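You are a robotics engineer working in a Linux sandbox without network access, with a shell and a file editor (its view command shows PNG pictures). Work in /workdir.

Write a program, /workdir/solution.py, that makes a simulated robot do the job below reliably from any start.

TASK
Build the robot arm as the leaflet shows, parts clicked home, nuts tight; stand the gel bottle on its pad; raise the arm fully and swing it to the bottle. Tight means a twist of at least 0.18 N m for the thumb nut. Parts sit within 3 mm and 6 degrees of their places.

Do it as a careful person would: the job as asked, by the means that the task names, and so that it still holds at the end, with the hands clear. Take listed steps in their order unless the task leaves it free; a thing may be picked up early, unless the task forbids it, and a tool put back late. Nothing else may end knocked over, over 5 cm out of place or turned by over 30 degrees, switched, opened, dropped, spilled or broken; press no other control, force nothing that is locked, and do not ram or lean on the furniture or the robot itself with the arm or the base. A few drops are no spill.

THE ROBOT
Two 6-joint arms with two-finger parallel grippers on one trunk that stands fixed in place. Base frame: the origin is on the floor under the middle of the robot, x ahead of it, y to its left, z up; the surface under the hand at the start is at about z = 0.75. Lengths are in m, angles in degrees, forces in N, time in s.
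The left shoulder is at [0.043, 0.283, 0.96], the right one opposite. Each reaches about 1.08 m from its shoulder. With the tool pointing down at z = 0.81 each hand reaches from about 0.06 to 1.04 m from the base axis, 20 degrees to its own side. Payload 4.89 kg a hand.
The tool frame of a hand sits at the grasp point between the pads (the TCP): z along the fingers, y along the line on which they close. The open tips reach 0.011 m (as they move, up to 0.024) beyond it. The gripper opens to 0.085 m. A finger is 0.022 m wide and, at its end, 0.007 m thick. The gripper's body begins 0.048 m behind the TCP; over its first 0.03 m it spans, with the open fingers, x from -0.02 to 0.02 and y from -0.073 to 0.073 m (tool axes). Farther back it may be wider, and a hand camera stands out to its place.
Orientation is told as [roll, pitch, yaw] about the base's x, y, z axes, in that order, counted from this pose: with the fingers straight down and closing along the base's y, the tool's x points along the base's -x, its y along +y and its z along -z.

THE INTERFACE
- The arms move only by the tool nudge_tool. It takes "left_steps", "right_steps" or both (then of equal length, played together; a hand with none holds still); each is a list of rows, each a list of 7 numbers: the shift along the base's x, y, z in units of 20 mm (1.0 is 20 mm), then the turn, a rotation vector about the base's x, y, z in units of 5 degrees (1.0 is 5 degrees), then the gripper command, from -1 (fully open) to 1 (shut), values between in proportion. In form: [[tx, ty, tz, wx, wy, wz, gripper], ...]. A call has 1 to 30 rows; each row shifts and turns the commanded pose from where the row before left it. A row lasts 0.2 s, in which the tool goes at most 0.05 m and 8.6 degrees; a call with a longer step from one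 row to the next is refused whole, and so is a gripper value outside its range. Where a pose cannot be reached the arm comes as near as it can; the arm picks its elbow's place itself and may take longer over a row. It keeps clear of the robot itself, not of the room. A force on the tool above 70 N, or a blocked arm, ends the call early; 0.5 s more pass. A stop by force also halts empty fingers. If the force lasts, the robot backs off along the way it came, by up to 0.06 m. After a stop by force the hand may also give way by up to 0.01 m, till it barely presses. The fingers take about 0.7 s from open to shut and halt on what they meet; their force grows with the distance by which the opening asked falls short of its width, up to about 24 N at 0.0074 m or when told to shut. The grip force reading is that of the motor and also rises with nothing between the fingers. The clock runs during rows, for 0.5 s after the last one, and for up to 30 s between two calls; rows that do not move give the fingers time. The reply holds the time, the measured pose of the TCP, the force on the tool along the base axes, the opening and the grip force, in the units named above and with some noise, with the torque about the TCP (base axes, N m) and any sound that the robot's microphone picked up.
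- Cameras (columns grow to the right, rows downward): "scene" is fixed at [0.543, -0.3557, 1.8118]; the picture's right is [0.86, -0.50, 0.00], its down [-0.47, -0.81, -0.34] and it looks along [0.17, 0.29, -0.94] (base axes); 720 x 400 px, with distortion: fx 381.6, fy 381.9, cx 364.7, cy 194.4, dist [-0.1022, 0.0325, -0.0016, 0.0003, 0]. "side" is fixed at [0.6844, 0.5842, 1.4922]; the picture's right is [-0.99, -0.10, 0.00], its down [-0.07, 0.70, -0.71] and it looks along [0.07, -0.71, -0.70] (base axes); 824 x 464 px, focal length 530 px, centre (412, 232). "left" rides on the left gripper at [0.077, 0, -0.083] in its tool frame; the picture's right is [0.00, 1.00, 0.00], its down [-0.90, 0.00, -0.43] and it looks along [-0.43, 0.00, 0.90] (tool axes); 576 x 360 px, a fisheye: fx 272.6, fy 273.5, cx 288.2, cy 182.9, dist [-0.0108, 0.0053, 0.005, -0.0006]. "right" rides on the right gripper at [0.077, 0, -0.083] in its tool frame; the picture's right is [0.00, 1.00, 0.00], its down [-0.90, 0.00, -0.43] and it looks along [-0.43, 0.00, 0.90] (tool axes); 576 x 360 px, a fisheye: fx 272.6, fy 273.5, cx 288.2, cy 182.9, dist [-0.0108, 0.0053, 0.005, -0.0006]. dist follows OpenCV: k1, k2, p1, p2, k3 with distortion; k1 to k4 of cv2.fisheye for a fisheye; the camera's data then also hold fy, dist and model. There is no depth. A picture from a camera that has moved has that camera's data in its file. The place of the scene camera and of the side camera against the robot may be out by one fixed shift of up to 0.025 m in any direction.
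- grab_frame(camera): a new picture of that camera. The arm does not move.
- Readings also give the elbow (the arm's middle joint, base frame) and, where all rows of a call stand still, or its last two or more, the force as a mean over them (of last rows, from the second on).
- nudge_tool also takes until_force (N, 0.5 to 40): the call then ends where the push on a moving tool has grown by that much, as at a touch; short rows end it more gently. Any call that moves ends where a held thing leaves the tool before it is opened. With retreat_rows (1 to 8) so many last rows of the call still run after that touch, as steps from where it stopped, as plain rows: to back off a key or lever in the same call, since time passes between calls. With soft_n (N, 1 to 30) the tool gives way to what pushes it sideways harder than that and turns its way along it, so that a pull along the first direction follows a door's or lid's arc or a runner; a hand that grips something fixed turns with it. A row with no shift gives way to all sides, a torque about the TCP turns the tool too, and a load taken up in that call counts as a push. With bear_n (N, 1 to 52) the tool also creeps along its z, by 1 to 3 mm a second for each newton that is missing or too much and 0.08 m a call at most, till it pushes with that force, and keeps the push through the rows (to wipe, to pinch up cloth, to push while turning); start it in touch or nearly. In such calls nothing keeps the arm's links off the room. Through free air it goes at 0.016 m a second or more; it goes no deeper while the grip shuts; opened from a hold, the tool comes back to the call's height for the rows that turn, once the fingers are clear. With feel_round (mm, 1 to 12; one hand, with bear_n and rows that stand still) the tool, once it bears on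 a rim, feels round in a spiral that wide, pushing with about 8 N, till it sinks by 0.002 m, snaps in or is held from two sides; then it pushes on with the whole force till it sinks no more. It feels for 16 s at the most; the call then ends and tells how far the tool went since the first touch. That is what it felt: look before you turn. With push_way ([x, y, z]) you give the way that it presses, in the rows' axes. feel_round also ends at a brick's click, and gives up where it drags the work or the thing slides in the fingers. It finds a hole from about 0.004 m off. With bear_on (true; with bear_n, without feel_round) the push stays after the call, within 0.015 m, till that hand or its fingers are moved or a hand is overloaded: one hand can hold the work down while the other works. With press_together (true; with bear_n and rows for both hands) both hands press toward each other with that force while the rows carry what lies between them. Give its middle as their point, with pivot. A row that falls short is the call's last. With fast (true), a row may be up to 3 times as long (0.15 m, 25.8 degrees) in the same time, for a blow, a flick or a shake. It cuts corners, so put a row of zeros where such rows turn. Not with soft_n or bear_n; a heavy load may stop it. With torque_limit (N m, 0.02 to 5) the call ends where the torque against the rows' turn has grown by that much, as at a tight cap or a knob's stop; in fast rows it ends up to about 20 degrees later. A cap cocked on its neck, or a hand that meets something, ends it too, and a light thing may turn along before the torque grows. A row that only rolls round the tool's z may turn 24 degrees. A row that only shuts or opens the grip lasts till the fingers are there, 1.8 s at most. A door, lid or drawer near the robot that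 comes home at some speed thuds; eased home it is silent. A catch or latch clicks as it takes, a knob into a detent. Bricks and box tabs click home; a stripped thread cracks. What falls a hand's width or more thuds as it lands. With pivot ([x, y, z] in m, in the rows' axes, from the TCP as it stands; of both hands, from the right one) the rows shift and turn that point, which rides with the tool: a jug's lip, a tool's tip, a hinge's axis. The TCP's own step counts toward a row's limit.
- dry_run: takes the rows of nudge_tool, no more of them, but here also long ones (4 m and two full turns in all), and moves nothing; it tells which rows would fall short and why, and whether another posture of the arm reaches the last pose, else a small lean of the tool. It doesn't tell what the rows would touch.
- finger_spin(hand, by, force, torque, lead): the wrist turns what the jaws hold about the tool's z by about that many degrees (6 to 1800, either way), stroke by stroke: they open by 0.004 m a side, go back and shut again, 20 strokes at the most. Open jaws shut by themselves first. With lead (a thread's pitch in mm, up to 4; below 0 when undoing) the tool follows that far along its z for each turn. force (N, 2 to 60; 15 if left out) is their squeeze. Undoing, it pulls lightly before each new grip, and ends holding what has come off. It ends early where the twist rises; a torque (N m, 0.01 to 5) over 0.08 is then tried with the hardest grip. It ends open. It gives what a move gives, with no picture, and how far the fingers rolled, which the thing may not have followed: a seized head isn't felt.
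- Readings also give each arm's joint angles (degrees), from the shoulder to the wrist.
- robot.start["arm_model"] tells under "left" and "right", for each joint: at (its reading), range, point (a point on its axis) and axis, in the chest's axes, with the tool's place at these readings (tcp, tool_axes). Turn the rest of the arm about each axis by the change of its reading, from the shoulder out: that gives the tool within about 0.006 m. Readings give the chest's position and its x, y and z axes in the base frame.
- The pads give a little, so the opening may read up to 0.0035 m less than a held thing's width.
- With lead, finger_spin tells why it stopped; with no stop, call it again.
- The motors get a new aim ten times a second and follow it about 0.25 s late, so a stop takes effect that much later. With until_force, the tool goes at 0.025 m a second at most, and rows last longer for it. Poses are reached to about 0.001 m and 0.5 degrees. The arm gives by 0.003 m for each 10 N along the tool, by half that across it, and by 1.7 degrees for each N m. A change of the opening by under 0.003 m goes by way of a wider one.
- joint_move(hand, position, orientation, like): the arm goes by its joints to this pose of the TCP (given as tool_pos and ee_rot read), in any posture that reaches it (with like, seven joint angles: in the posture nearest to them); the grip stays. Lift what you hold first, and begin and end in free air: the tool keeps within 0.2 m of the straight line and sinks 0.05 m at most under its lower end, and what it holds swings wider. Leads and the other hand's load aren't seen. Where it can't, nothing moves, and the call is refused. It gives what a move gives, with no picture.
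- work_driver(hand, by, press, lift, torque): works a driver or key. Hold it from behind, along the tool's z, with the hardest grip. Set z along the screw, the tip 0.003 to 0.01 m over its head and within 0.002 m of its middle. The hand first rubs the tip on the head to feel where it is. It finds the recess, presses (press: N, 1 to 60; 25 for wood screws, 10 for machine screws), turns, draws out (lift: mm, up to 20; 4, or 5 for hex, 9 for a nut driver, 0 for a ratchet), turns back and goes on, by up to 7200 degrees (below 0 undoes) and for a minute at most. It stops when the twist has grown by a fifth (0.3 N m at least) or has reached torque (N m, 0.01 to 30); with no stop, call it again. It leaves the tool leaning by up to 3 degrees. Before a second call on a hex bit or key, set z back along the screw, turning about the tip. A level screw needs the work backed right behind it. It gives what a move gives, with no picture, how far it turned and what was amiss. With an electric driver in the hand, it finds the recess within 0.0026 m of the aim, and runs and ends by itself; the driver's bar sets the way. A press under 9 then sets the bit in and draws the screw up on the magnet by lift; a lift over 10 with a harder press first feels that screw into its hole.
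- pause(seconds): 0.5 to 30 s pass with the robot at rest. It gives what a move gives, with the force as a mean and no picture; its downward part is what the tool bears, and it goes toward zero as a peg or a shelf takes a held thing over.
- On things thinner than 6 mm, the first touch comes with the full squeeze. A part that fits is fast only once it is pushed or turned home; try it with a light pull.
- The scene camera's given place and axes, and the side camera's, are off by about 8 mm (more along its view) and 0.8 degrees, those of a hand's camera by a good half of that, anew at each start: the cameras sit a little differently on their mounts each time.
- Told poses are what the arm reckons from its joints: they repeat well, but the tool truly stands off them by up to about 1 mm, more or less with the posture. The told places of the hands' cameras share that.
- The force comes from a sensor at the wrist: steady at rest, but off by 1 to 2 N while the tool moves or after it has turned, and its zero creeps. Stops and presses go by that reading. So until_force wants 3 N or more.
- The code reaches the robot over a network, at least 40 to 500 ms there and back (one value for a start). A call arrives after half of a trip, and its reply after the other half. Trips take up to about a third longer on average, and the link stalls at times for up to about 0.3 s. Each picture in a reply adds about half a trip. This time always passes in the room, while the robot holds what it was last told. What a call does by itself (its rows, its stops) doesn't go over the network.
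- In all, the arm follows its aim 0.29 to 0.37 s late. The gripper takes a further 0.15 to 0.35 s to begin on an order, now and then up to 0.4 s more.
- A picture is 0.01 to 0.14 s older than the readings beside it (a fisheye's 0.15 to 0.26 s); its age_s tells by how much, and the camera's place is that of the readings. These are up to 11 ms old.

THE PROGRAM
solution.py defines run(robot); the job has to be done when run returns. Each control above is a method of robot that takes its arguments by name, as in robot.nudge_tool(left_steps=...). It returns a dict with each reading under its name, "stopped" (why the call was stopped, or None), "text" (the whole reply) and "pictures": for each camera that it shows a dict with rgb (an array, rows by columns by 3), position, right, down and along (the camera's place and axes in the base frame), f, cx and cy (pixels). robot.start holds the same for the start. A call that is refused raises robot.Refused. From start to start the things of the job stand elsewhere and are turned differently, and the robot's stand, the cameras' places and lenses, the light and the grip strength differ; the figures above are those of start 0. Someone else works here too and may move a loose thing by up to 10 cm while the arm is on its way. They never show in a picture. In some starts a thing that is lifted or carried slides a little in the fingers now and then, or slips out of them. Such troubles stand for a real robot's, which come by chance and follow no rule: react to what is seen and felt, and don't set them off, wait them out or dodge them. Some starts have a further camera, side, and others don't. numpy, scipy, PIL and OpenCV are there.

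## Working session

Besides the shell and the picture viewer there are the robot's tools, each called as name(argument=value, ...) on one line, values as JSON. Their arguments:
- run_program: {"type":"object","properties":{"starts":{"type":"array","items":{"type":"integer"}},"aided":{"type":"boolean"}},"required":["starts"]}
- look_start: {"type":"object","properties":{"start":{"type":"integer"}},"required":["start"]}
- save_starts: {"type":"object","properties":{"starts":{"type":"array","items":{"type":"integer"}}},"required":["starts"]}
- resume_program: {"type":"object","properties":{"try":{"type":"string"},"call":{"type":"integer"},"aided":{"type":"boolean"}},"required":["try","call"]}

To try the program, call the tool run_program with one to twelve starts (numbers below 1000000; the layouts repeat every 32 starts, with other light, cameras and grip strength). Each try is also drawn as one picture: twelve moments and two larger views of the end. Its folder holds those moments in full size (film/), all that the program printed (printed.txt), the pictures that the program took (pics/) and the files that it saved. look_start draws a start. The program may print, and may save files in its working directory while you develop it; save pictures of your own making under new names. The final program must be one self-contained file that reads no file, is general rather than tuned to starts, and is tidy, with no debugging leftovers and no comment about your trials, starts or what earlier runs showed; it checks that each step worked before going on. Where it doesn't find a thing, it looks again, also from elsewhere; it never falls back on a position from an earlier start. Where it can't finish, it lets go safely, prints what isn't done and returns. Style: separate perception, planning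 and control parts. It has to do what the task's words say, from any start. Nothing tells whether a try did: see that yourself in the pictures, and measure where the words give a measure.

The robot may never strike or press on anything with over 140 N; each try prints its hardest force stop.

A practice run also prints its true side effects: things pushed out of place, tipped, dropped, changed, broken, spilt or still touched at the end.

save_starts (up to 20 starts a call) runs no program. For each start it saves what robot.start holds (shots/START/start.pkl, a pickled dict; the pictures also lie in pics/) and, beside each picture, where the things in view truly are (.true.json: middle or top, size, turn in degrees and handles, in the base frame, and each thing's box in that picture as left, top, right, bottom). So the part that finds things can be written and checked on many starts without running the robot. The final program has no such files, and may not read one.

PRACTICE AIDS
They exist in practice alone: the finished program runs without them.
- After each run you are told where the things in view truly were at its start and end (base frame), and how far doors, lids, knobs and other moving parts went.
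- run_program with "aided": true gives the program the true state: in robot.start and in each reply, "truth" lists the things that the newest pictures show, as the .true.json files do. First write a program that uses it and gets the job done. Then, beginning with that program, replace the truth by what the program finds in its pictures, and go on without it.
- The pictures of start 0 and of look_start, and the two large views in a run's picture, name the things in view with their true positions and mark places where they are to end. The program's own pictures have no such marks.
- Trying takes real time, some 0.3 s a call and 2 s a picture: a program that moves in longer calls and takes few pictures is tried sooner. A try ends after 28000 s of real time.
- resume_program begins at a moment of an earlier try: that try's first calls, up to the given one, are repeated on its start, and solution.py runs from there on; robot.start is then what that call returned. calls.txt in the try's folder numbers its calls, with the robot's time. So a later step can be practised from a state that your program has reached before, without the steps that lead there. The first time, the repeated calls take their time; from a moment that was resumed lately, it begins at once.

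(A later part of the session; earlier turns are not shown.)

run_program(starts=[99,100,101,102,103,104])

```text
start 99: the program ran to its end; ended at 1280 s after 419 calls; force stops 0; side effects: none; picture: runs/042_start99/film.png
truly, at the start (base frame, m): arm base middle [0.82, -0.19, 0.796], turned -90.0 degrees; teal forearm middle [0.606, -0.237, 0.76], turned 89.0 degrees; hand gel bottle middle [0.798, -0.465, 0.794], turned -115.0 degrees; blue cell middle [0.667, 0.135, 0.769], turned -90.0 degrees; blue cell middle [0.781, 0.224, 0.759], turned 112.0 degrees; battery cover middle [0.926, 0.124, 0.773], turned -11.0 degrees; orange shoulder motor middle [0.785, 0.124, 0.797], turned -178.0 degrees; brass counterweight middle [0.733, 0.139, 0.769], turned -125.0 degrees; thumb nut middle [0.637, 0.21, 0.757], turned 69.0 degrees; thumb nut middle [0.611, 0.161, 0.759], turned 148.0 degrees; cream wrist motor middle [0.628, 0.078, 0.779], turned 19.0 degrees; orange gripper block middle [0.791, 0.063, 0.77], turned 126.0 degrees; jaw middle [0.669, 0.024, 0.766], turned 95.0 degrees; jaw middle [0.605, 0.004, 0.756], turned 101.0 degrees; blue press top middle [0.798, -0.465, 0.85], turned to 0.0 degrees (shut 0.0, open 20.0); gel bottle cap middle [0.798, -0.465, 0.836], turned -115.0 degrees
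truly, at the end (base frame, m): arm base middle [0.82, -0.19, 0.796], turned -90.0 degrees; teal forearm middle [0.816, -0.184, 0.888], turned -113.0 degrees; hand gel bottle middle [0.755, -0.318, 0.816], turned 103.0 degrees; blue cell middle [0.755, -0.073, 0.785], turned -90.0 degrees; blue cell middle [0.755, -0.147, 0.786], turned -90.0 degrees; battery cover middle [0.755, -0.11, 0.786], turned -90.0 degrees; orange shoulder motor middle [0.894, -0.106, 0.82], turned 66.0 degrees; brass counterweight middle [0.875, -0.049, 0.818], turned -114.0 degrees; thumb nut middle [0.841, -0.126, 0.868], turned -45.0 degrees; thumb nut middle [0.822, -0.169, 0.89], turned 70.0 degrees; cream wrist motor middle [0.811, -0.198, 0.918], turned 67.0 degrees; orange gripper block middle [0.794, -0.236, 0.928], turned 66.0 degrees; jaw middle [0.809, -0.259, 0.945], turned -113.0 degrees; jaw middle [0.768, -0.241, 0.945], turned -113.0 degrees
truly, parts that move: blue press top turns from 0 (shut) to 20 (open) degrees: 0 at the start, 0 to 0 on the way, 0 at the end; upper arm turns from 0 (shut) to 25 (open) degrees: -0 at the start, -0 to 25 on the way, 25 at the end; arm turntable turns from 0 (shut) to 24 (open) degrees: 0 at the start, 0 to 24 on the way, 24 at the end
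The arm is built, raised and swung.

start 100: the program ran to its end; ended at 1252 s after 407 calls; force stops 0; side effects: none; picture: runs/042_start100/film.png
truly, at the start (base frame, m): arm base middle [0.77, -0.24, 0.796], turned -90.0 degrees; teal forearm middle [0.628, -0.41, 0.772], turned -105.0 degrees; hand gel bottle middle [0.752, -0.536, 0.794], turned 62.0 degrees; blue cell middle [0.701, 0.171, 0.764], turned 78.0 degrees; blue cell middle [0.698, 0.027, 0.769], turned -54.0 degrees; battery cover middle [0.889, 0.033, 0.769], turned -86.0 degrees; orange shoulder motor middle [0.582, 0.192, 0.763], turned 25.0 degrees; brass counterweight middle [0.574, -0.014, 0.769], turned 30.0 degrees; thumb nut middle [0.771, 0.176, 0.757], turned -93.0 degrees; thumb nut middle [0.588, -0.136, 0.767], turned 104.0 degrees; cream wrist motor middle [0.622, -0.229, 0.779], turned -25.0 degrees; orange gripper block middle [0.568, 0.078, 0.77], turned -39.0 degrees; jaw middle [0.583, -0.074, 0.766], turned -13.0 degrees; jaw middle [0.8, 0.08, 0.766], turned 164.0 degrees; arm kit board middle [0.722, -0.14, 0.758], turned -90.0 degrees; upper arm middle [0.807, -0.174, 0.82], turned to -0.0 degrees (shut 0.0, open 25.0)
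truly, at the end (base frame, m): arm base middle [0.77, -0.24, 0.796], turned -90.0 degrees; teal forearm middle [0.766, -0.235, 0.888], turned -113.0 degrees; hand gel bottle middle [0.705, -0.367, 0.816], turned -75.0 degrees; blue cell middle [0.705, -0.123, 0.785], turned -90.0 degrees; blue cell middle [0.705, -0.197, 0.786], turned -90.0 degrees; battery cover middle [0.705, -0.16, 0.786], turned -90.0 degrees; orange shoulder motor middle [0.844, -0.157, 0.82], turned 66.0 degrees; brass counterweight middle [0.825, -0.1, 0.818], turned 66.0 degrees; thumb nut middle [0.772, -0.219, 0.89], turned 147.0 degrees; thumb nut middle [0.791, -0.176, 0.868], turned 72.0 degrees; cream wrist motor middle [0.761, -0.248, 0.918], turned -113.0 degrees; orange gripper block middle [0.745, -0.286, 0.928], turned -113.0 degrees; jaw middle [0.718, -0.291, 0.945], turned -113.0 degrees; jaw middle [0.759, -0.309, 0.945], turned -113.0 degrees; blue press top middle [0.705, -0.367, 0.872], turned to 0.0 degrees (shut 0.0, open 20.0); gel bottle cap middle [0.705, -0.367, 0.858], turned -75.0 degrees
truly, parts that move: upper arm turns from 0 (shut) to 25 (open) degrees: -0 at the start, -0 to 25 on the way, 25 at the end; blue press top turns from 0 (shut) to 20 (open) degrees: 0 at the start, 0 to 0 on the way, 0 at the end; arm turntable turns from 0 (shut) to 24 (open) degrees: 0 at the start, 0 to 24 on the way, 24 at the end
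The arm is built, raised and swung.

start 101: the program ran to its end; ended at 1401 s after 421 calls; force stops 0; side effects: none; picture: runs/042_start101/film.png
truly, at the start (base frame, m): arm base middle [0.72, -0.19, 0.796], turned -90.0 degrees; teal forearm middle [0.545, -0.287, 0.774], turned -114.0 degrees; hand gel bottle middle [0.585, -0.528, 0.794], turned -46.0 degrees; blue cell middle [0.61, 0.215, 0.764], turned -104.0 degrees; blue cell middle [0.587, -0.015, 0.769], turned -116.0 degrees; battery cover middle [0.787, 0.095, 0.773], turned -90.0 degrees; orange shoulder motor middle [0.703, 0.082, 0.797], turned -175.0 degrees; brass counterweight middle [0.62, 0.097, 0.769], turned -103.0 degrees; thumb nut middle [0.673, 0.198, 0.761], turned -149.0 degrees; thumb nut middle [0.733, 0.211, 0.757], turned -18.0 degrees; cream wrist motor middle [0.524, 0.059, 0.779], turned -126.0 degrees; orange gripper block middle [0.526, 0.221, 0.76], turned 65.0 degrees; jaw middle [0.501, -0.014, 0.756], turned -79.0 degrees; jaw middle [0.51, -0.155, 0.763], turned -112.0 degrees; upper arm middle [0.757, -0.124, 0.82], turned to -0.0 degrees (shut 0.0, open 25.0); arm kit board middle [0.672, -0.09, 0.758], turned -90.0 degrees
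truly, at the end (base frame, m): arm base middle [0.72, -0.19, 0.796], turned -90.0 degrees; teal forearm middle [0.716, -0.186, 0.888], turned -113.0 degrees; hand gel bottle middle [0.655, -0.319, 0.816], turned -98.0 degrees; blue cell middle [0.655, -0.147, 0.785], turned -90.0 degrees; blue cell middle [0.655, -0.073, 0.785], turned -90.0 degrees; battery cover middle [0.655, -0.11, 0.786], turned -89.0 degrees; orange shoulder motor middle [0.794, -0.106, 0.82], turned 66.0 degrees; brass counterweight middle [0.775, -0.05, 0.818], turned -114.0 degrees; thumb nut middle [0.722, -0.169, 0.89], turned 107.0 degrees; thumb nut middle [0.741, -0.126, 0.868], turned 179.0 degrees; cream wrist motor middle [0.71, -0.199, 0.918], turned -114.0 degrees; orange gripper block middle [0.694, -0.237, 0.928], turned 67.0 degrees; jaw middle [0.709, -0.26, 0.944], turned -113.0 degrees; jaw middle [0.668, -0.243, 0.945], turned -112.0 degrees; blue press top middle [0.655, -0.319, 0.872], turned to 0.0 degrees (shut 0.0, open 20.0); gel bottle cap middle [0.655, -0.319, 0.858], turned -98.0 degrees
truly, parts that move: upper arm turns from 0 (shut) to 25 (open) degrees: -0 at the start, -0 to 25 on the way, 24.8 at the end; blue press top turns from 0 (shut) to 20 (open) degrees: 0 at the start, 0 to 0 on the way, 0 at the end; battery tester lid turns from 0 (shut) to 125 (open) degrees: -0 at the start, -0 to -0 on the way, -0 at the end; test button slides from 0 (shut) to 2 (open) mm: -0 at the start, -0 to -0 on the way, -0 at the end; arm turntable turns from 0 (shut) to 24 (open) degrees: 0 at the start, 0 to 24 on the way, 24 at the end
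Setback: the fingers met something on their way to the thumb nut
The arm is built, raised and swung.

start 102: the program ran to its end; ended at 1417 s after 447 calls; force stops 0; side effects: none; picture: runs/042_start102/film.png
truly, at the start (base frame, m): arm base middle [0.77, -0.24, 0.796], turned -90.0 degrees; teal forearm middle [0.617, -0.308, 0.777], turned -90.0 degrees; hand gel bottle middle [0.689, -0.559, 0.794], turned -171.0 degrees; blue cell middle [0.692, 0.16, 0.765], turned 67.0 degrees; blue cell middle [0.651, 0.169, 0.759], turned 180.0 degrees; battery cover middle [0.837, 0.045, 0.773], turned -90.0 degrees; orange shoulder motor middle [0.648, -0.007, 0.797], turned -174.0 degrees; brass counterweight middle [0.759, -0.034, 0.769], turned 76.0 degrees; thumb nut middle [0.695, 0.069, 0.767], turned 31.0 degrees; thumb nut middle [0.573, 0.166, 0.757], turned 104.0 degrees; cream wrist motor middle [0.598, -0.161, 0.779], turned 98.0 degrees; orange gripper block middle [0.747, 0.038, 0.77], turned 4.0 degrees; jaw middle [0.594, -0.073, 0.766], turned 2.0 degrees; jaw middle [0.553, -0.165, 0.756], turned 88.0 degrees; blue press top middle [0.689, -0.559, 0.85], turned to 0.0 degrees (shut 0.0, open 20.0); gel bottle cap middle [0.689, -0.559, 0.836], turned -171.0 degrees
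truly, at the end (base frame, m): arm base middle [0.77, -0.24, 0.796], turned -90.0 degrees; teal forearm middle [0.766, -0.235, 0.888], turned -113.0 degrees; hand gel bottle middle [0.706, -0.368, 0.816], turned 90.0 degrees; blue cell middle [0.705, -0.197, 0.785], turned -90.0 degrees; blue cell middle [0.705, -0.123, 0.785], turned -90.0 degrees; battery cover middle [0.705, -0.16, 0.786], turned -90.0 degrees; orange shoulder motor middle [0.844, -0.156, 0.82], turned 66.0 degrees; brass counterweight middle [0.825, -0.1, 0.818], turned 66.0 degrees; thumb nut middle [0.772, -0.219, 0.89], turned -60.0 degrees; thumb nut middle [0.791, -0.176, 0.868], turned 5.0 degrees; cream wrist motor middle [0.76, -0.248, 0.918], turned 66.0 degrees; orange gripper block middle [0.744, -0.287, 0.928], turned -113.0 degrees; jaw middle [0.717, -0.292, 0.945], turned -114.0 degrees; jaw middle [0.759, -0.31, 0.945], turned -113.0 degrees; blue press top middle [0.706, -0.368, 0.872], turned to 0.0 degrees (shut 0.0, open 20.0); gel bottle cap middle [0.706, -0.368, 0.858], turned 90.0 degrees
truly, parts that move: blue press top turns from 0 (shut) to 20 (open) degrees: 0 at the start, 0 to 0 on the way, 0 at the end; upper arm turns from 0 (shut) to 25 (open) degrees: -0 at the start, -0 to 25 on the way, 25 at the end; arm turntable turns from 0 (shut) to 24 (open) degrees: 0 at the start, 0 to 24 on the way, 24 at the end
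Setback: the counterweight slipped out of the fingers
Setback: the wrist motor doesn't sit in the fingers as it should
The arm is built, raised and swung.

start 103: the program ran to its end; ended at 1233 s after 372 calls; force stops 0; side effects: none; picture: runs/042_start103/film.png
truly, at the start (base frame, m): arm base middle [0.772, -0.202, 0.796], turned -90.0 degrees; teal forearm middle [0.618, -0.269, 0.777], turned -90.0 degrees; hand gel bottle middle [0.719, -0.572, 0.794], turned -56.0 degrees; blue cell middle [0.627, -0.105, 0.769], turned -39.0 degrees; blue cell middle [0.756, 0.145, 0.769], turned -61.0 degrees; battery cover middle [0.874, 0.141, 0.773], turned 1.0 degrees; orange shoulder motor middle [0.672, 0.148, 0.797], turned -17.0 degrees; brass counterweight middle [0.665, 0.005, 0.769], turned 56.0 degrees; thumb nut middle [0.612, 0.238, 0.757], turned -153.0 degrees; thumb nut middle [0.695, 0.065, 0.767], turned 176.0 degrees; cream wrist motor middle [0.739, 0.071, 0.779], turned 120.0 degrees; orange gripper block middle [0.773, 0.246, 0.76], turned -114.0 degrees; jaw middle [0.551, -0.121, 0.756], turned -99.0 degrees; jaw middle [0.576, 0.011, 0.766], turned 103.0 degrees; upper arm middle [0.809, -0.136, 0.82], turned to -0.0 degrees (shut 0.0, open 25.0); blue press top middle [0.719, -0.572, 0.85], turned to 0.0 degrees (shut 0.0, open 20.0)
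truly, at the end (base frame, m): arm base middle [0.772, -0.202, 0.796], turned -90.0 degrees; teal forearm middle [0.767, -0.197, 0.888], turned -113.0 degrees; hand gel bottle middle [0.707, -0.331, 0.816], turned -96.0 degrees; blue cell middle [0.707, -0.159, 0.785], turned -90.0 degrees; blue cell middle [0.707, -0.085, 0.785], turned -91.0 degrees; battery cover middle [0.707, -0.122, 0.786], turned -90.0 degrees; orange shoulder motor middle [0.845, -0.119, 0.82], turned -114.0 degrees; brass counterweight middle [0.827, -0.062, 0.818], turned 66.0 degrees; thumb nut middle [0.773, -0.181, 0.89], turned 132.0 degrees; thumb nut middle [0.793, -0.138, 0.868], turned 113.0 degrees; cream wrist motor middle [0.762, -0.21, 0.918], turned -114.0 degrees; orange gripper block middle [0.745, -0.249, 0.928], turned -113.0 degrees; jaw middle [0.76, -0.272, 0.945], turned -114.0 degrees; jaw middle [0.719, -0.254, 0.945], turned -114.0 degrees; blue press top middle [0.707, -0.331, 0.872], turned to 0.0 degrees (shut 0.0, open 20.0); gel bottle cap middle [0.707, -0.331, 0.858], turned -96.0 degrees
truly, parts that move: upper arm turns from 0 (shut) to 25 (open) degrees: -0 at the start, -0 to 25 on the way, 25 at the end; blue press top turns from 0 (shut) to 20 (open) degrees: 0 at the start, 0 to 0 on the way, 0 at the end; arm turntable turns from 0 (shut) to 24 (open) degrees: 0 at the start, 0 to 24 on the way, 24 at the end
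The arm is built, raised and swung.

start 104: the program ran to its end; ended at 1271 s after 397 calls; force stops 0; side effects: none; picture: runs/042_start104/film.png
truly, at the start (base frame, m): arm base middle [0.669, -0.205, 0.796], turned -89.0 degrees; teal forearm middle [0.512, -0.297, 0.777], turned 78.0 degrees; hand gel bottle middle [0.605, -0.461, 0.794], turned -37.0 degrees; blue cell middle [0.48, 0.107, 0.769], turned -94.0 degrees; blue cell middle [0.489, -0.163, 0.769], turned -98.0 degrees; battery cover middle [0.733, 0.08, 0.773], turned -89.0 degrees; orange shoulder motor middle [0.649, 0.222, 0.768], turned -105.0 degrees; brass counterweight middle [0.658, 0.101, 0.769], turned 56.0 degrees; thumb nut middle [0.502, -0.104, 0.767], turned 86.0 degrees; thumb nut middle [0.679, 0.023, 0.767], turned 43.0 degrees; cream wrist motor middle [0.509, -0.048, 0.779], turned 14.0 degrees; orange gripper block middle [0.588, 0.019, 0.77], turned -89.0 degrees; jaw middle [0.45, -0.023, 0.756], turned 107.0 degrees; jaw middle [0.679, 0.188, 0.764], turned -105.0 degrees; upper arm middle [0.705, -0.138, 0.82], turned to -0.0 degrees (shut 0.0, open 25.0); rechargeable battery middle [0.737, 0.229, 0.778], turned 95.0 degrees
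truly, at the end (base frame, m): arm base middle [0.669, -0.205, 0.796], turned -89.0 degrees; teal forearm middle [0.664, -0.2, 0.888], turned -113.0 degrees; hand gel bottle middle [0.605, -0.333, 0.816], turned -116.0 degrees; blue cell middle [0.603, -0.163, 0.785], turned -90.0 degrees; blue cell middle [0.603, -0.089, 0.786], turned -90.0 degrees; battery cover middle [0.603, -0.126, 0.786], turned -90.0 degrees; orange shoulder motor middle [0.742, -0.121, 0.82], turned -113.0 degrees; brass counterweight middle [0.722, -0.064, 0.818], turned -113.0 degrees; thumb nut middle [0.671, -0.184, 0.89], turned -2.0 degrees; thumb nut middle [0.689, -0.141, 0.868], turned -7.0 degrees; cream wrist motor middle [0.658, -0.213, 0.918], turned 66.0 degrees; orange gripper block middle [0.642, -0.252, 0.928], turned -113.0 degrees; jaw middle [0.616, -0.257, 0.945], turned -113.0 degrees; jaw middle [0.657, -0.275, 0.945], turned -113.0 degrees; blue press top middle [0.605, -0.333, 0.872], turned to 0.0 degrees (shut 0.0, open 20.0); gel bottle cap middle [0.605, -0.333, 0.858], turned -116.0 degrees
truly, parts that move: upper arm turns from 0 (shut) to 25 (open) degrees: -0 at the start, -0 to 25 on the way, 24.9 at the end; blue press top turns from 0 (shut) to 20 (open) degrees: 0 at the start, 0 to 0 on the way, 0 at the end; battery tester lid turns from 0 (shut) to 125 (open) degrees: -0 at the start, -0 to -0 on the way, -0 at the end; battery charger lid turns from 0 (shut) to 125 (open) degrees: -0 at the start, -0 to -0 on the way, -0 at the end; arm turntable turns from 0 (shut) to 24 (open) degrees: 0 at the start, 0 to 23.9 on the way, 23.9 at the end
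The arm is built, raised and swung.
```

View /workdir/runs/042_start102/film.png

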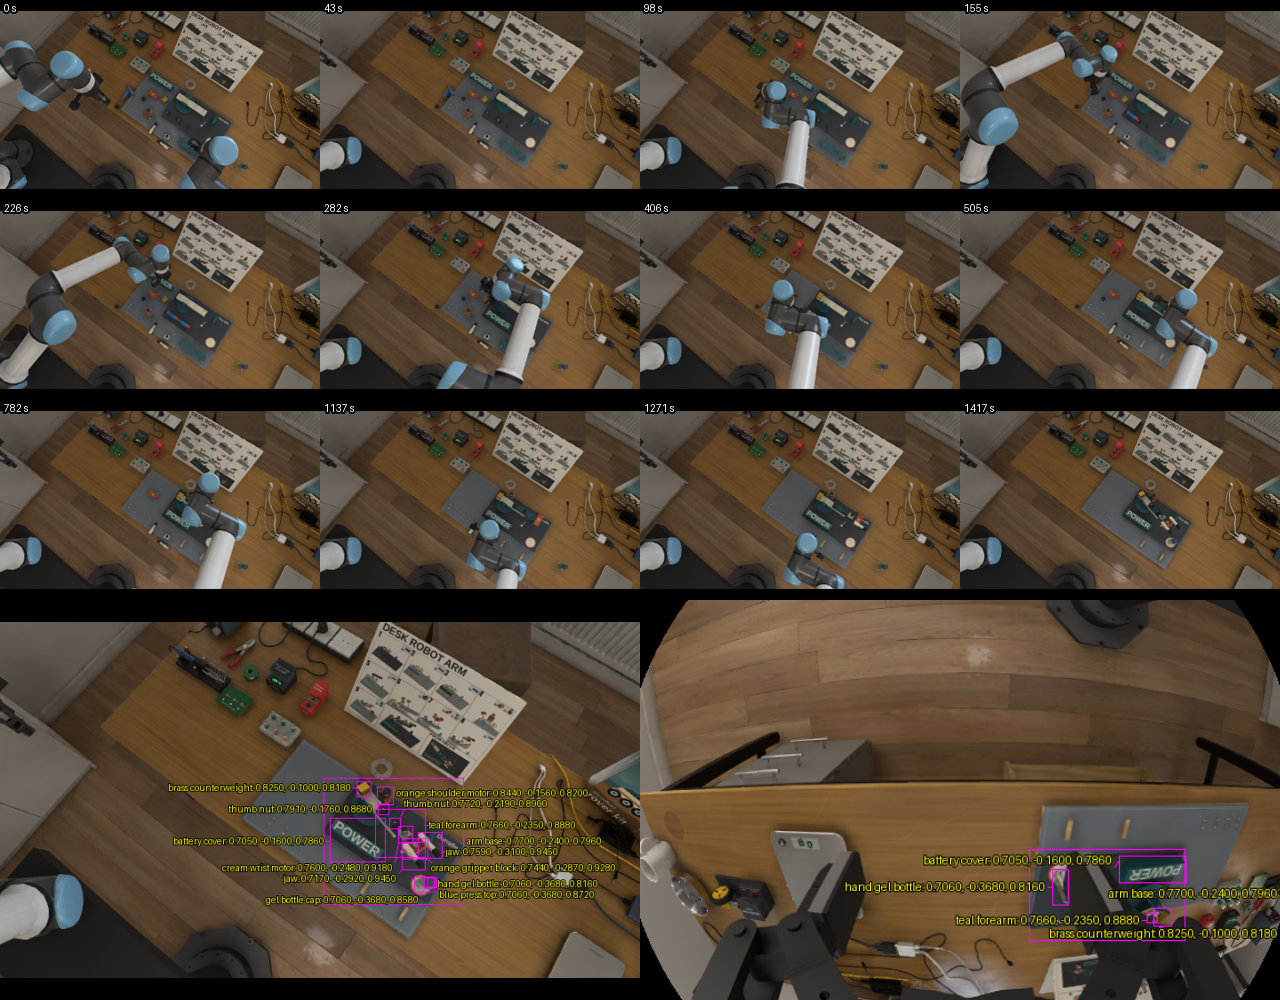

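```bash
cd /workdir && ls runs/042_start102 runs/042_start102/film && cat runs/042_start102/printed.txt | head -20 && for s in 99 100 101 102 103 104; do echo == $s; grep -n -i "finger_spin" runs/042_start$s/calls.txt | cut -c1-260; done
```

```text
runs/042_start102:
calls.txt
film
film.png
pics
printed.txt
solution.py

runs/042_start102/film:
00_0s.png
01_43s.png
02_98s.png
03_155s.png
04_226s.png
05_282s.png
06_406s.png
07_505s.png
08_782s.png
09_1137s.png
10_1271s.png
11_1417s.png
Setback: the counterweight slipped out of the fingers
Setback: the wrist motor doesn't sit in the fingers as it should
The arm is built, raised and swung.
== 99
214:214 559.8 s finger_spin
215:215 625.0 s finger_spin
216:216 660.9 s finger_spin
253:253 820.5 s finger_spin
254:254 884.3 s finger_spin
255:255 920.1 s finger_spin
== 100
231:231 599.4 s finger_spin
232:232 664.5 s finger_spin
233:233 700.7 s finger_spin
273:273 866.3 s finger_spin
274:274 929.8 s finger_spin
275:275 966.7 s finger_spin
== 101
215:215 601.5 s finger_spin
216:216 665.6 s finger_spin
217:217 702.1 s finger_spin
254:254 861.8 s finger_spin
255:255 926.4 s finger_spin
256:256 961.7 s finger_spin
== 102
229:229 639.1 s finger_spin
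230:230 702.8 s finger_spin
231:231 738.9 s finger_spin
251:251 852.5 s finger_spin
252:252 916.0 s finger_spin
253:253 952.8 s finger_spin
== 103
201:201 565.4 s finger_spin
202:202 629.2 s finger_spin
203:203 665.1 s finger_spin
223:223 777.8 s finger_spin
224:224 844.5 s finger_spin
225:225 881.3 s finger_spin
== 104
212:212 574.6 s finger_spin
213:213 639.5 s finger_spin
214:214 675.8 s finger_spin
234:234 784.5 s finger_spin
235:235 848.7 s finger_spin
236:236 884.0 s finger_spin
```

```bash
cd /workdir && cmp solution.py tmp/final_041.py
```

```text
(no output)
```

run_program(starts=[106,109,116,119,121,123])

```text
start 106: the program ran to its end; ended at 1334 s after 435 calls; force stops 0; side effects: none; picture: runs/043_start106/film.png
truly, at the start (base frame, m): arm base middle [0.897, -0.171, 0.796], turned 89.0 degrees; teal forearm middle [0.716, -0.275, 0.777], turned 91.0 degrees; hand gel bottle middle [0.771, -0.385, 0.794], turned -166.0 degrees; blue cell middle [0.75, 0.186, 0.769], turned 92.0 degrees; blue cell middle [0.717, 0.095, 0.769], turned -90.0 degrees; battery cover middle [0.982, 0.12, 0.772], turned 37.0 degrees; orange shoulder motor middle [0.794, 0.224, 0.797], turned -177.0 degrees; brass counterweight middle [0.835, 0.269, 0.759], turned -20.0 degrees; thumb nut middle [0.755, 0.275, 0.757], turned 162.0 degrees; thumb nut middle [0.863, 0.216, 0.767], turned 171.0 degrees; cream wrist motor middle [0.673, 0.091, 0.779], turned 23.0 degrees; orange gripper block middle [0.824, 0.089, 0.77], turned -114.0 degrees; jaw middle [0.678, -0.061, 0.766], turned 55.0 degrees; jaw middle [0.716, -0.124, 0.766], turned 5.0 degrees; blue press top middle [0.771, -0.385, 0.85], turned to 0.0 degrees (shut 0.0, open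 20.0); gel bottle cap middle [0.771, -0.385, 0.836], turned -166.0 degrees
truly, at the end (base frame, m): arm base middle [0.897, -0.171, 0.796], turned 89.0 degrees; teal forearm middle [0.901, -0.176, 0.888], turned 66.0 degrees; hand gel bottle middle [0.965, -0.043, 0.816], turned -89.0 degrees; blue cell middle [0.96, -0.289, 0.785], turned 89.0 degrees; blue cell middle [0.961, -0.215, 0.785], turned 89.0 degrees; battery cover middle [0.961, -0.252, 0.786], turned 89.0 degrees; orange shoulder motor middle [0.822, -0.253, 0.82], turned 64.0 degrees; brass counterweight middle [0.839, -0.31, 0.818], turned 64.0 degrees; thumb nut middle [0.895, -0.192, 0.89], turned 173.0 degrees; thumb nut middle [0.875, -0.234, 0.868], turned 118.0 degrees; cream wrist motor middle [0.907, -0.163, 0.917], turned 66.0 degrees; orange gripper block middle [0.924, -0.125, 0.927], turned -114.0 degrees; jaw middle [0.909, -0.102, 0.944], turned 66.0 degrees; jaw middle [0.95, -0.12, 0.945], turned 66.0 degrees
truly, parts that move: blue press top turns from 0 (shut) to 20 (open) degrees: 0 at the start, 0 to 0 on the way, 0 at the end; upper arm turns from 0 (shut) to 25 (open) degrees: -0 at the start, -0 to 25 on the way, 24.9 at the end; arm turntable turns from 0 (shut) to 24 (open) degrees: 0 at the start, 0 to 24 on the way, 24 at the end
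The arm is built, raised and swung.

start 109: the program ran to its end; ended at 1239 s after 390 calls; force stops 0; side effects: none; picture: runs/043_start109/film.png
truly, at the start (base frame, m): arm base middle [0.797, -0.298, 0.796], turned 83.0 degrees; teal forearm middle [0.6, -0.408, 0.776], turned 69.0 degrees; hand gel bottle middle [0.71, -0.533, 0.794], turned 125.0 degrees; blue cell middle [0.672, 0.134, 0.759], turned -103.0 degrees; blue cell middle [0.58, -0.141, 0.769], turned -35.0 degrees; battery cover middle [0.848, 0.011, 0.773], turned 0.0 degrees; orange shoulder motor middle [0.777, -0.073, 0.797], turned 71.0 degrees; brass counterweight middle [0.714, -0.057, 0.769], turned 132.0 degrees; thumb nut middle [0.574, 0.101, 0.759], turned 40.0 degrees; thumb nut middle [0.591, -0.084, 0.767], turned -143.0 degrees; cream wrist motor middle [0.714, 0.045, 0.779], turned -39.0 degrees; orange gripper block middle [0.731, 0.127, 0.76], turned -137.0 degrees; jaw middle [0.654, 0.019, 0.766], turned 91.0 degrees; jaw middle [0.642, -0.166, 0.766], turned -90.0 degrees; blue press top middle [0.71, -0.533, 0.85], turned to 0.0 degrees (shut 0.0, open 20.0); gel bottle cap middle [0.71, -0.533, 0.836], turned 125.0 degrees
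truly, at the end (base frame, m): arm base middle [0.797, -0.298, 0.796], turned 83.0 degrees; teal forearm middle [0.801, -0.304, 0.887], turned 60.0 degrees; hand gel bottle middle [0.877, -0.179, 0.816], turned -109.0 degrees; blue cell middle [0.848, -0.422, 0.785], turned 83.0 degrees; blue cell middle [0.856, -0.349, 0.785], turned 83.0 degrees; battery cover middle [0.852, -0.385, 0.786], turned 83.0 degrees; orange shoulder motor middle [0.714, -0.373, 0.82], turned 59.0 degrees; brass counterweight middle [0.726, -0.431, 0.818], turned 59.0 degrees; thumb nut middle [0.769, -0.359, 0.868], turned 15.0 degrees; thumb nut middle [0.793, -0.319, 0.89], turned 153.0 degrees; cream wrist motor middle [0.808, -0.292, 0.917], turned 60.0 degrees; orange gripper block middle [0.829, -0.256, 0.927], turned -120.0 degrees; jaw middle [0.817, -0.231, 0.944], turned 60.0 degrees; jaw middle [0.856, -0.254, 0.944], turned 60.0 degrees
truly, parts that move: blue press top turns from 0 (shut) to 20 (open) degrees: 0 at the start, 0 to 0 on the way, 0 at the end; upper arm turns from 0 (shut) to 25 (open) degrees: -0 at the start, -0 to 25 on the way, 24.7 at the end; battery charger lid turns from 0 (shut) to 125 (open) degrees: -0 at the start, -0 to -0 on the way, -0 at the end; arm turntable turns from 0 (shut) to 24 (open) degrees: 0 at the start, 0 to 24 on the way, 24 at the end
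The arm is built, raised and swung.

start 116: the program ran to its end; ended at 1273 s after 416 calls; force stops 0; side effects: none; picture: runs/043_start116/film.png
truly, at the start (base frame, m): arm base middle [0.82, -0.24, 0.796], turned -90.0 degrees; teal forearm middle [0.624, -0.382, 0.77], turned -86.0 degrees; hand gel bottle middle [0.821, -0.508, 0.794], turned -135.0 degrees; blue cell middle [0.631, 0.084, 0.769], turned -62.0 degrees; blue cell middle [0.642, 0.002, 0.769], turned -84.0 degrees; battery cover middle [0.903, 0.035, 0.773], turned 80.0 degrees; orange shoulder motor middle [0.713, 0.128, 0.797], turned -126.0 degrees; brass counterweight middle [0.683, -0.072, 0.769], turned -125.0 degrees; thumb nut middle [0.769, 0.084, 0.767], turned 13.0 degrees; thumb nut middle [0.624, 0.162, 0.757], turned -44.0 degrees; cream wrist motor middle [0.661, -0.183, 0.779], turned 175.0 degrees; orange gripper block middle [0.74, 0.197, 0.76], turned 142.0 degrees; jaw middle [0.607, -0.041, 0.756], turned -93.0 degrees; jaw middle [0.725, 0.014, 0.766], turned 115.0 degrees; upper arm middle [0.857, -0.174, 0.82], turned to -0.0 degrees (shut 0.0, open 25.0); arm kit board middle [0.772, -0.14, 0.758], turned -90.0 degrees
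truly, at the end (base frame, m): arm base middle [0.82, -0.24, 0.796], turned -90.0 degrees; teal forearm middle [0.815, -0.234, 0.888], turned -113.0 degrees; hand gel bottle middle [0.756, -0.368, 0.816], turned 89.0 degrees; blue cell middle [0.755, -0.123, 0.785], turned -90.0 degrees; blue cell middle [0.755, -0.197, 0.785], turned -90.0 degrees; battery cover middle [0.755, -0.16, 0.786], turned -90.0 degrees; orange shoulder motor middle [0.894, -0.156, 0.82], turned -114.0 degrees; brass counterweight middle [0.875, -0.1, 0.818], turned -113.0 degrees; thumb nut middle [0.841, -0.176, 0.868], turned -63.0 degrees; thumb nut middle [0.822, -0.219, 0.89], turned -171.0 degrees; cream wrist motor middle [0.81, -0.247, 0.918], turned 67.0 degrees; orange gripper block middle [0.793, -0.286, 0.928], turned 66.0 degrees; jaw middle [0.808, -0.309, 0.945], turned -113.0 degrees; jaw middle [0.766, -0.29, 0.945], turned -114.0 degrees
truly, parts that move: upper arm turns from 0 (shut) to 25 (open) degrees: -0 at the start, -0 to 25 on the way, 25 at the end; blue press top turns from 0 (shut) to 20 (open) degrees: 0 at the start, 0 to 0 on the way, 0 at the end; arm turntable turns from 0 (shut) to 24 (open) degrees: 0 at the start, 0 to 24 on the way, 24 at the end
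Setback: the counterweight slipped out of the fingers
Setback: the gripper block slipped out of the fingers
The arm is built, raised and swung.

start 119: the program ran to its end; ended at 1475 s after 428 calls; force stops 0; side effects: none; picture: runs/043_start119/film.png
truly, at the start (base frame, m): arm base middle [0.72, -0.19, 0.796], turned -90.0 degrees; teal forearm middle [0.567, -0.258, 0.777], turned -90.0 degrees; hand gel bottle middle [0.626, -0.418, 0.794], turned 44.0 degrees; blue cell middle [0.719, 0.081, 0.769], turned 75.0 degrees; blue cell middle [0.612, -0.023, 0.769], turned -119.0 degrees; battery cover middle [0.787, 0.095, 0.773], turned -90.0 degrees; orange shoulder motor middle [0.615, 0.234, 0.787], turned 41.0 degrees; brass counterweight middle [0.69, 0.201, 0.765], turned 150.0 degrees; thumb nut middle [0.736, 0.007, 0.767], turned -97.0 degrees; thumb nut middle [0.505, -0.001, 0.757], turned 108.0 degrees; cream wrist motor middle [0.55, 0.225, 0.769], turned 174.0 degrees; orange gripper block middle [0.659, 0.072, 0.77], turned 7.0 degrees; jaw middle [0.502, -0.239, 0.756], turned -92.0 degrees; jaw middle [0.535, 0.118, 0.766], turned 94.0 degrees; blue press top middle [0.626, -0.418, 0.85], turned to 0.0 degrees (shut 0.0, open 20.0); gel bottle cap middle [0.626, -0.418, 0.836], turned 44.0 degrees
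truly, at the end (base frame, m): arm base middle [0.72, -0.19, 0.796], turned -90.0 degrees; teal forearm middle [0.715, -0.184, 0.888], turned -113.0 degrees; hand gel bottle middle [0.655, -0.318, 0.816], turned -77.0 degrees; blue cell middle [0.655, -0.073, 0.785], turned -90.0 degrees; blue cell middle [0.655, -0.147, 0.785], turned -90.0 degrees; battery cover middle [0.655, -0.11, 0.786], turned -90.0 degrees; orange shoulder motor middle [0.794, -0.106, 0.82], turned 66.0 degrees; brass counterweight middle [0.775, -0.049, 0.818], turned -114.0 degrees; thumb nut middle [0.741, -0.126, 0.868], turned 162.0 degrees; thumb nut middle [0.722, -0.169, 0.89], turned 87.0 degrees; cream wrist motor middle [0.71, -0.197, 0.918], turned -114.0 degrees; orange gripper block middle [0.693, -0.235, 0.928], turned -114.0 degrees; jaw middle [0.667, -0.24, 0.945], turned -113.0 degrees; jaw middle [0.708, -0.258, 0.945], turned -114.0 degrees; blue press top middle [0.655, -0.318, 0.872], turned to 0.0 degrees (shut 0.0, open 20.0); gel bottle cap middle [0.655, -0.318, 0.858], turned -77.0 degrees
truly, parts that move: blue press top turns from 0 (shut) to 20 (open) degrees: 0 at the start, 0 to 0 on the way, 0 at the end; upper arm turns from 0 (shut) to 25 (open) degrees: -0 at the start, -0 to 25 on the way, 25 at the end; battery tester lid turns from 0 (shut) to 125 (open) degrees: -0 at the start, -0 to -0 on the way, -0 at the end; test button slides from 0 (shut) to 2 (open) mm: -0 at the start, -0 to -0 on the way, -0 at the end; arm turntable turns from 0 (shut) to 24 (open) degrees: 0 at the start, 0 to 24 on the way, 24 at the end
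The arm is built, raised and swung.

start 121: the program ran to its end; ended at 1327 s after 418 calls; force stops 0; side effects: none; picture: runs/043_start121/film.png
truly, at the start (base frame, m): arm base middle [0.796, -0.274, 0.796], turned 92.0 degrees; teal forearm middle [0.617, -0.308, 0.777], turned -90.0 degrees; hand gel bottle middle [0.582, -0.482, 0.794], turned 6.0 degrees; blue cell middle [0.724, 0.18, 0.759], turned 71.0 degrees; blue cell middle [0.617, -0.005, 0.769], turned -90.0 degrees; battery cover middle [0.767, 0.022, 0.773], turned 20.0 degrees; orange shoulder motor middle [0.57, 0.163, 0.787], turned 97.0 degrees; brass counterweight middle [0.625, -0.169, 0.769], turned 170.0 degrees; thumb nut middle [0.731, -0.049, 0.767], turned 19.0 degrees; thumb nut middle [0.787, 0.188, 0.757], turned -161.0 degrees; cream wrist motor middle [0.573, -0.037, 0.779], turned 100.0 degrees; orange gripper block middle [0.621, -0.102, 0.77], turned -101.0 degrees; jaw middle [0.561, -0.277, 0.756], turned 83.0 degrees; jaw middle [0.562, 0.063, 0.763], turned 65.0 degrees; blue press top middle [0.582, -0.482, 0.85], turned to 0.0 degrees (shut 0.0, open 20.0); gel bottle cap middle [0.582, -0.482, 0.836], turned 6.0 degrees
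truly, at the end (base frame, m): arm base middle [0.796, -0.274, 0.796], turned 92.0 degrees; teal forearm middle [0.8, -0.279, 0.887], turned 70.0 degrees; hand gel bottle middle [0.855, -0.143, 0.816], turned 108.0 degrees; blue cell middle [0.863, -0.314, 0.786], turned 92.0 degrees; blue cell middle [0.866, -0.388, 0.785], turned 92.0 degrees; battery cover middle [0.864, -0.351, 0.786], turned 92.0 degrees; orange shoulder motor middle [0.726, -0.361, 0.82], turned 68.0 degrees; brass counterweight middle [0.747, -0.417, 0.818], turned 68.0 degrees; thumb nut middle [0.778, -0.339, 0.868], turned -43.0 degrees; thumb nut middle [0.795, -0.295, 0.89], turned 160.0 degrees; cream wrist motor middle [0.805, -0.266, 0.917], turned 69.0 degrees; orange gripper block middle [0.82, -0.227, 0.927], turned -111.0 degrees; jaw middle [0.804, -0.204, 0.944], turned 69.0 degrees; jaw middle [0.846, -0.22, 0.944], turned 69.0 degrees
truly, parts that move: blue press top turns from 0 (shut) to 20 (open) degrees: 0 at the start, 0 to 0 on the way, 0 at the end; upper arm turns from 0 (shut) to 25 (open) degrees: -0 at the start, -0 to 25 on the way, 24.8 at the end; arm turntable turns from 0 (shut) to 24 (open) degrees: 0 at the start, 0 to 24 on the way, 24 at the end
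The arm is built, raised and swung.

start 123: the program ran to its end; ended at 1363 s after 433 calls; force stops 0; side effects: none; picture: runs/043_start123/film.png
truly, at the start (base frame, m): arm base middle [0.769, -0.093, 0.796], turned -90.0 degrees; teal forearm middle [0.584, -0.145, 0.774], turned -89.0 degrees; hand gel bottle middle [0.765, -0.329, 0.794], turned -112.0 degrees; blue cell middle [0.659, 0.231, 0.769], turned -107.0 degrees; blue cell middle [0.578, 0.307, 0.759], turned 43.0 degrees; battery cover middle [0.906, 0.175, 0.766], turned 93.0 degrees; orange shoulder motor middle [0.79, 0.248, 0.797], turned 82.0 degrees; brass counterweight middle [0.707, 0.351, 0.759], turned -129.0 degrees; thumb nut middle [0.791, 0.166, 0.767], turned -101.0 degrees; thumb nut middle [0.575, 0.165, 0.767], turned -103.0 degrees; cream wrist motor middle [0.728, 0.175, 0.779], turned 5.0 degrees; orange gripper block middle [0.691, 0.132, 0.77], turned -90.0 degrees; jaw middle [0.581, 0.0, 0.766], turned -55.0 degrees; jaw middle [0.641, 0.031, 0.766], turned -90.0 degrees; blue press top middle [0.765, -0.329, 0.85], turned to 0.0 degrees (shut 0.0, open 20.0); gel bottle cap middle [0.765, -0.329, 0.836], turned -112.0 degrees
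truly, at the end (base frame, m): arm base middle [0.77, -0.093, 0.796], turned -90.0 degrees; teal forearm middle [0.765, -0.087, 0.888], turned -112.0 degrees; hand gel bottle middle [0.705, -0.221, 0.816], turned -75.0 degrees; blue cell middle [0.704, 0.024, 0.785], turned -90.0 degrees; blue cell middle [0.704, -0.05, 0.785], turned -90.0 degrees; battery cover middle [0.704, -0.013, 0.786], turned -90.0 degrees; orange shoulder motor middle [0.843, -0.009, 0.82], turned 66.0 degrees; brass counterweight middle [0.824, 0.048, 0.818], turned -113.0 degrees; thumb nut middle [0.771, -0.072, 0.89], turned -155.0 degrees; thumb nut middle [0.79, -0.029, 0.868], turned 175.0 degrees; cream wrist motor middle [0.76, -0.101, 0.918], turned 66.0 degrees; orange gripper block middle [0.744, -0.139, 0.928], turned -113.0 degrees; jaw middle [0.718, -0.144, 0.945], turned -113.0 degrees; jaw middle [0.759, -0.162, 0.945], turned -113.0 degrees
truly, parts that move: blue press top turns from 0 (shut) to 20 (open) degrees: 0 at the start, 0 to 0 on the way, 0 at the end; upper arm turns from 0 (shut) to 25 (open) degrees: -0 at the start, -0 to 25 on the way, 25 at the end; arm turntable turns from 0 (shut) to 24 (open) degrees: 0 at the start, 0 to 24 on the way, 24 at the end; test button slides from 0 (shut) to 2 (open) mm: -0 at the start, -0 to -0 on the way, -0 at the end
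Setback: the counterweight doesn't lie as it did
Setback: the counterweight isn't where it was
The arm is built, raised and swung.
```

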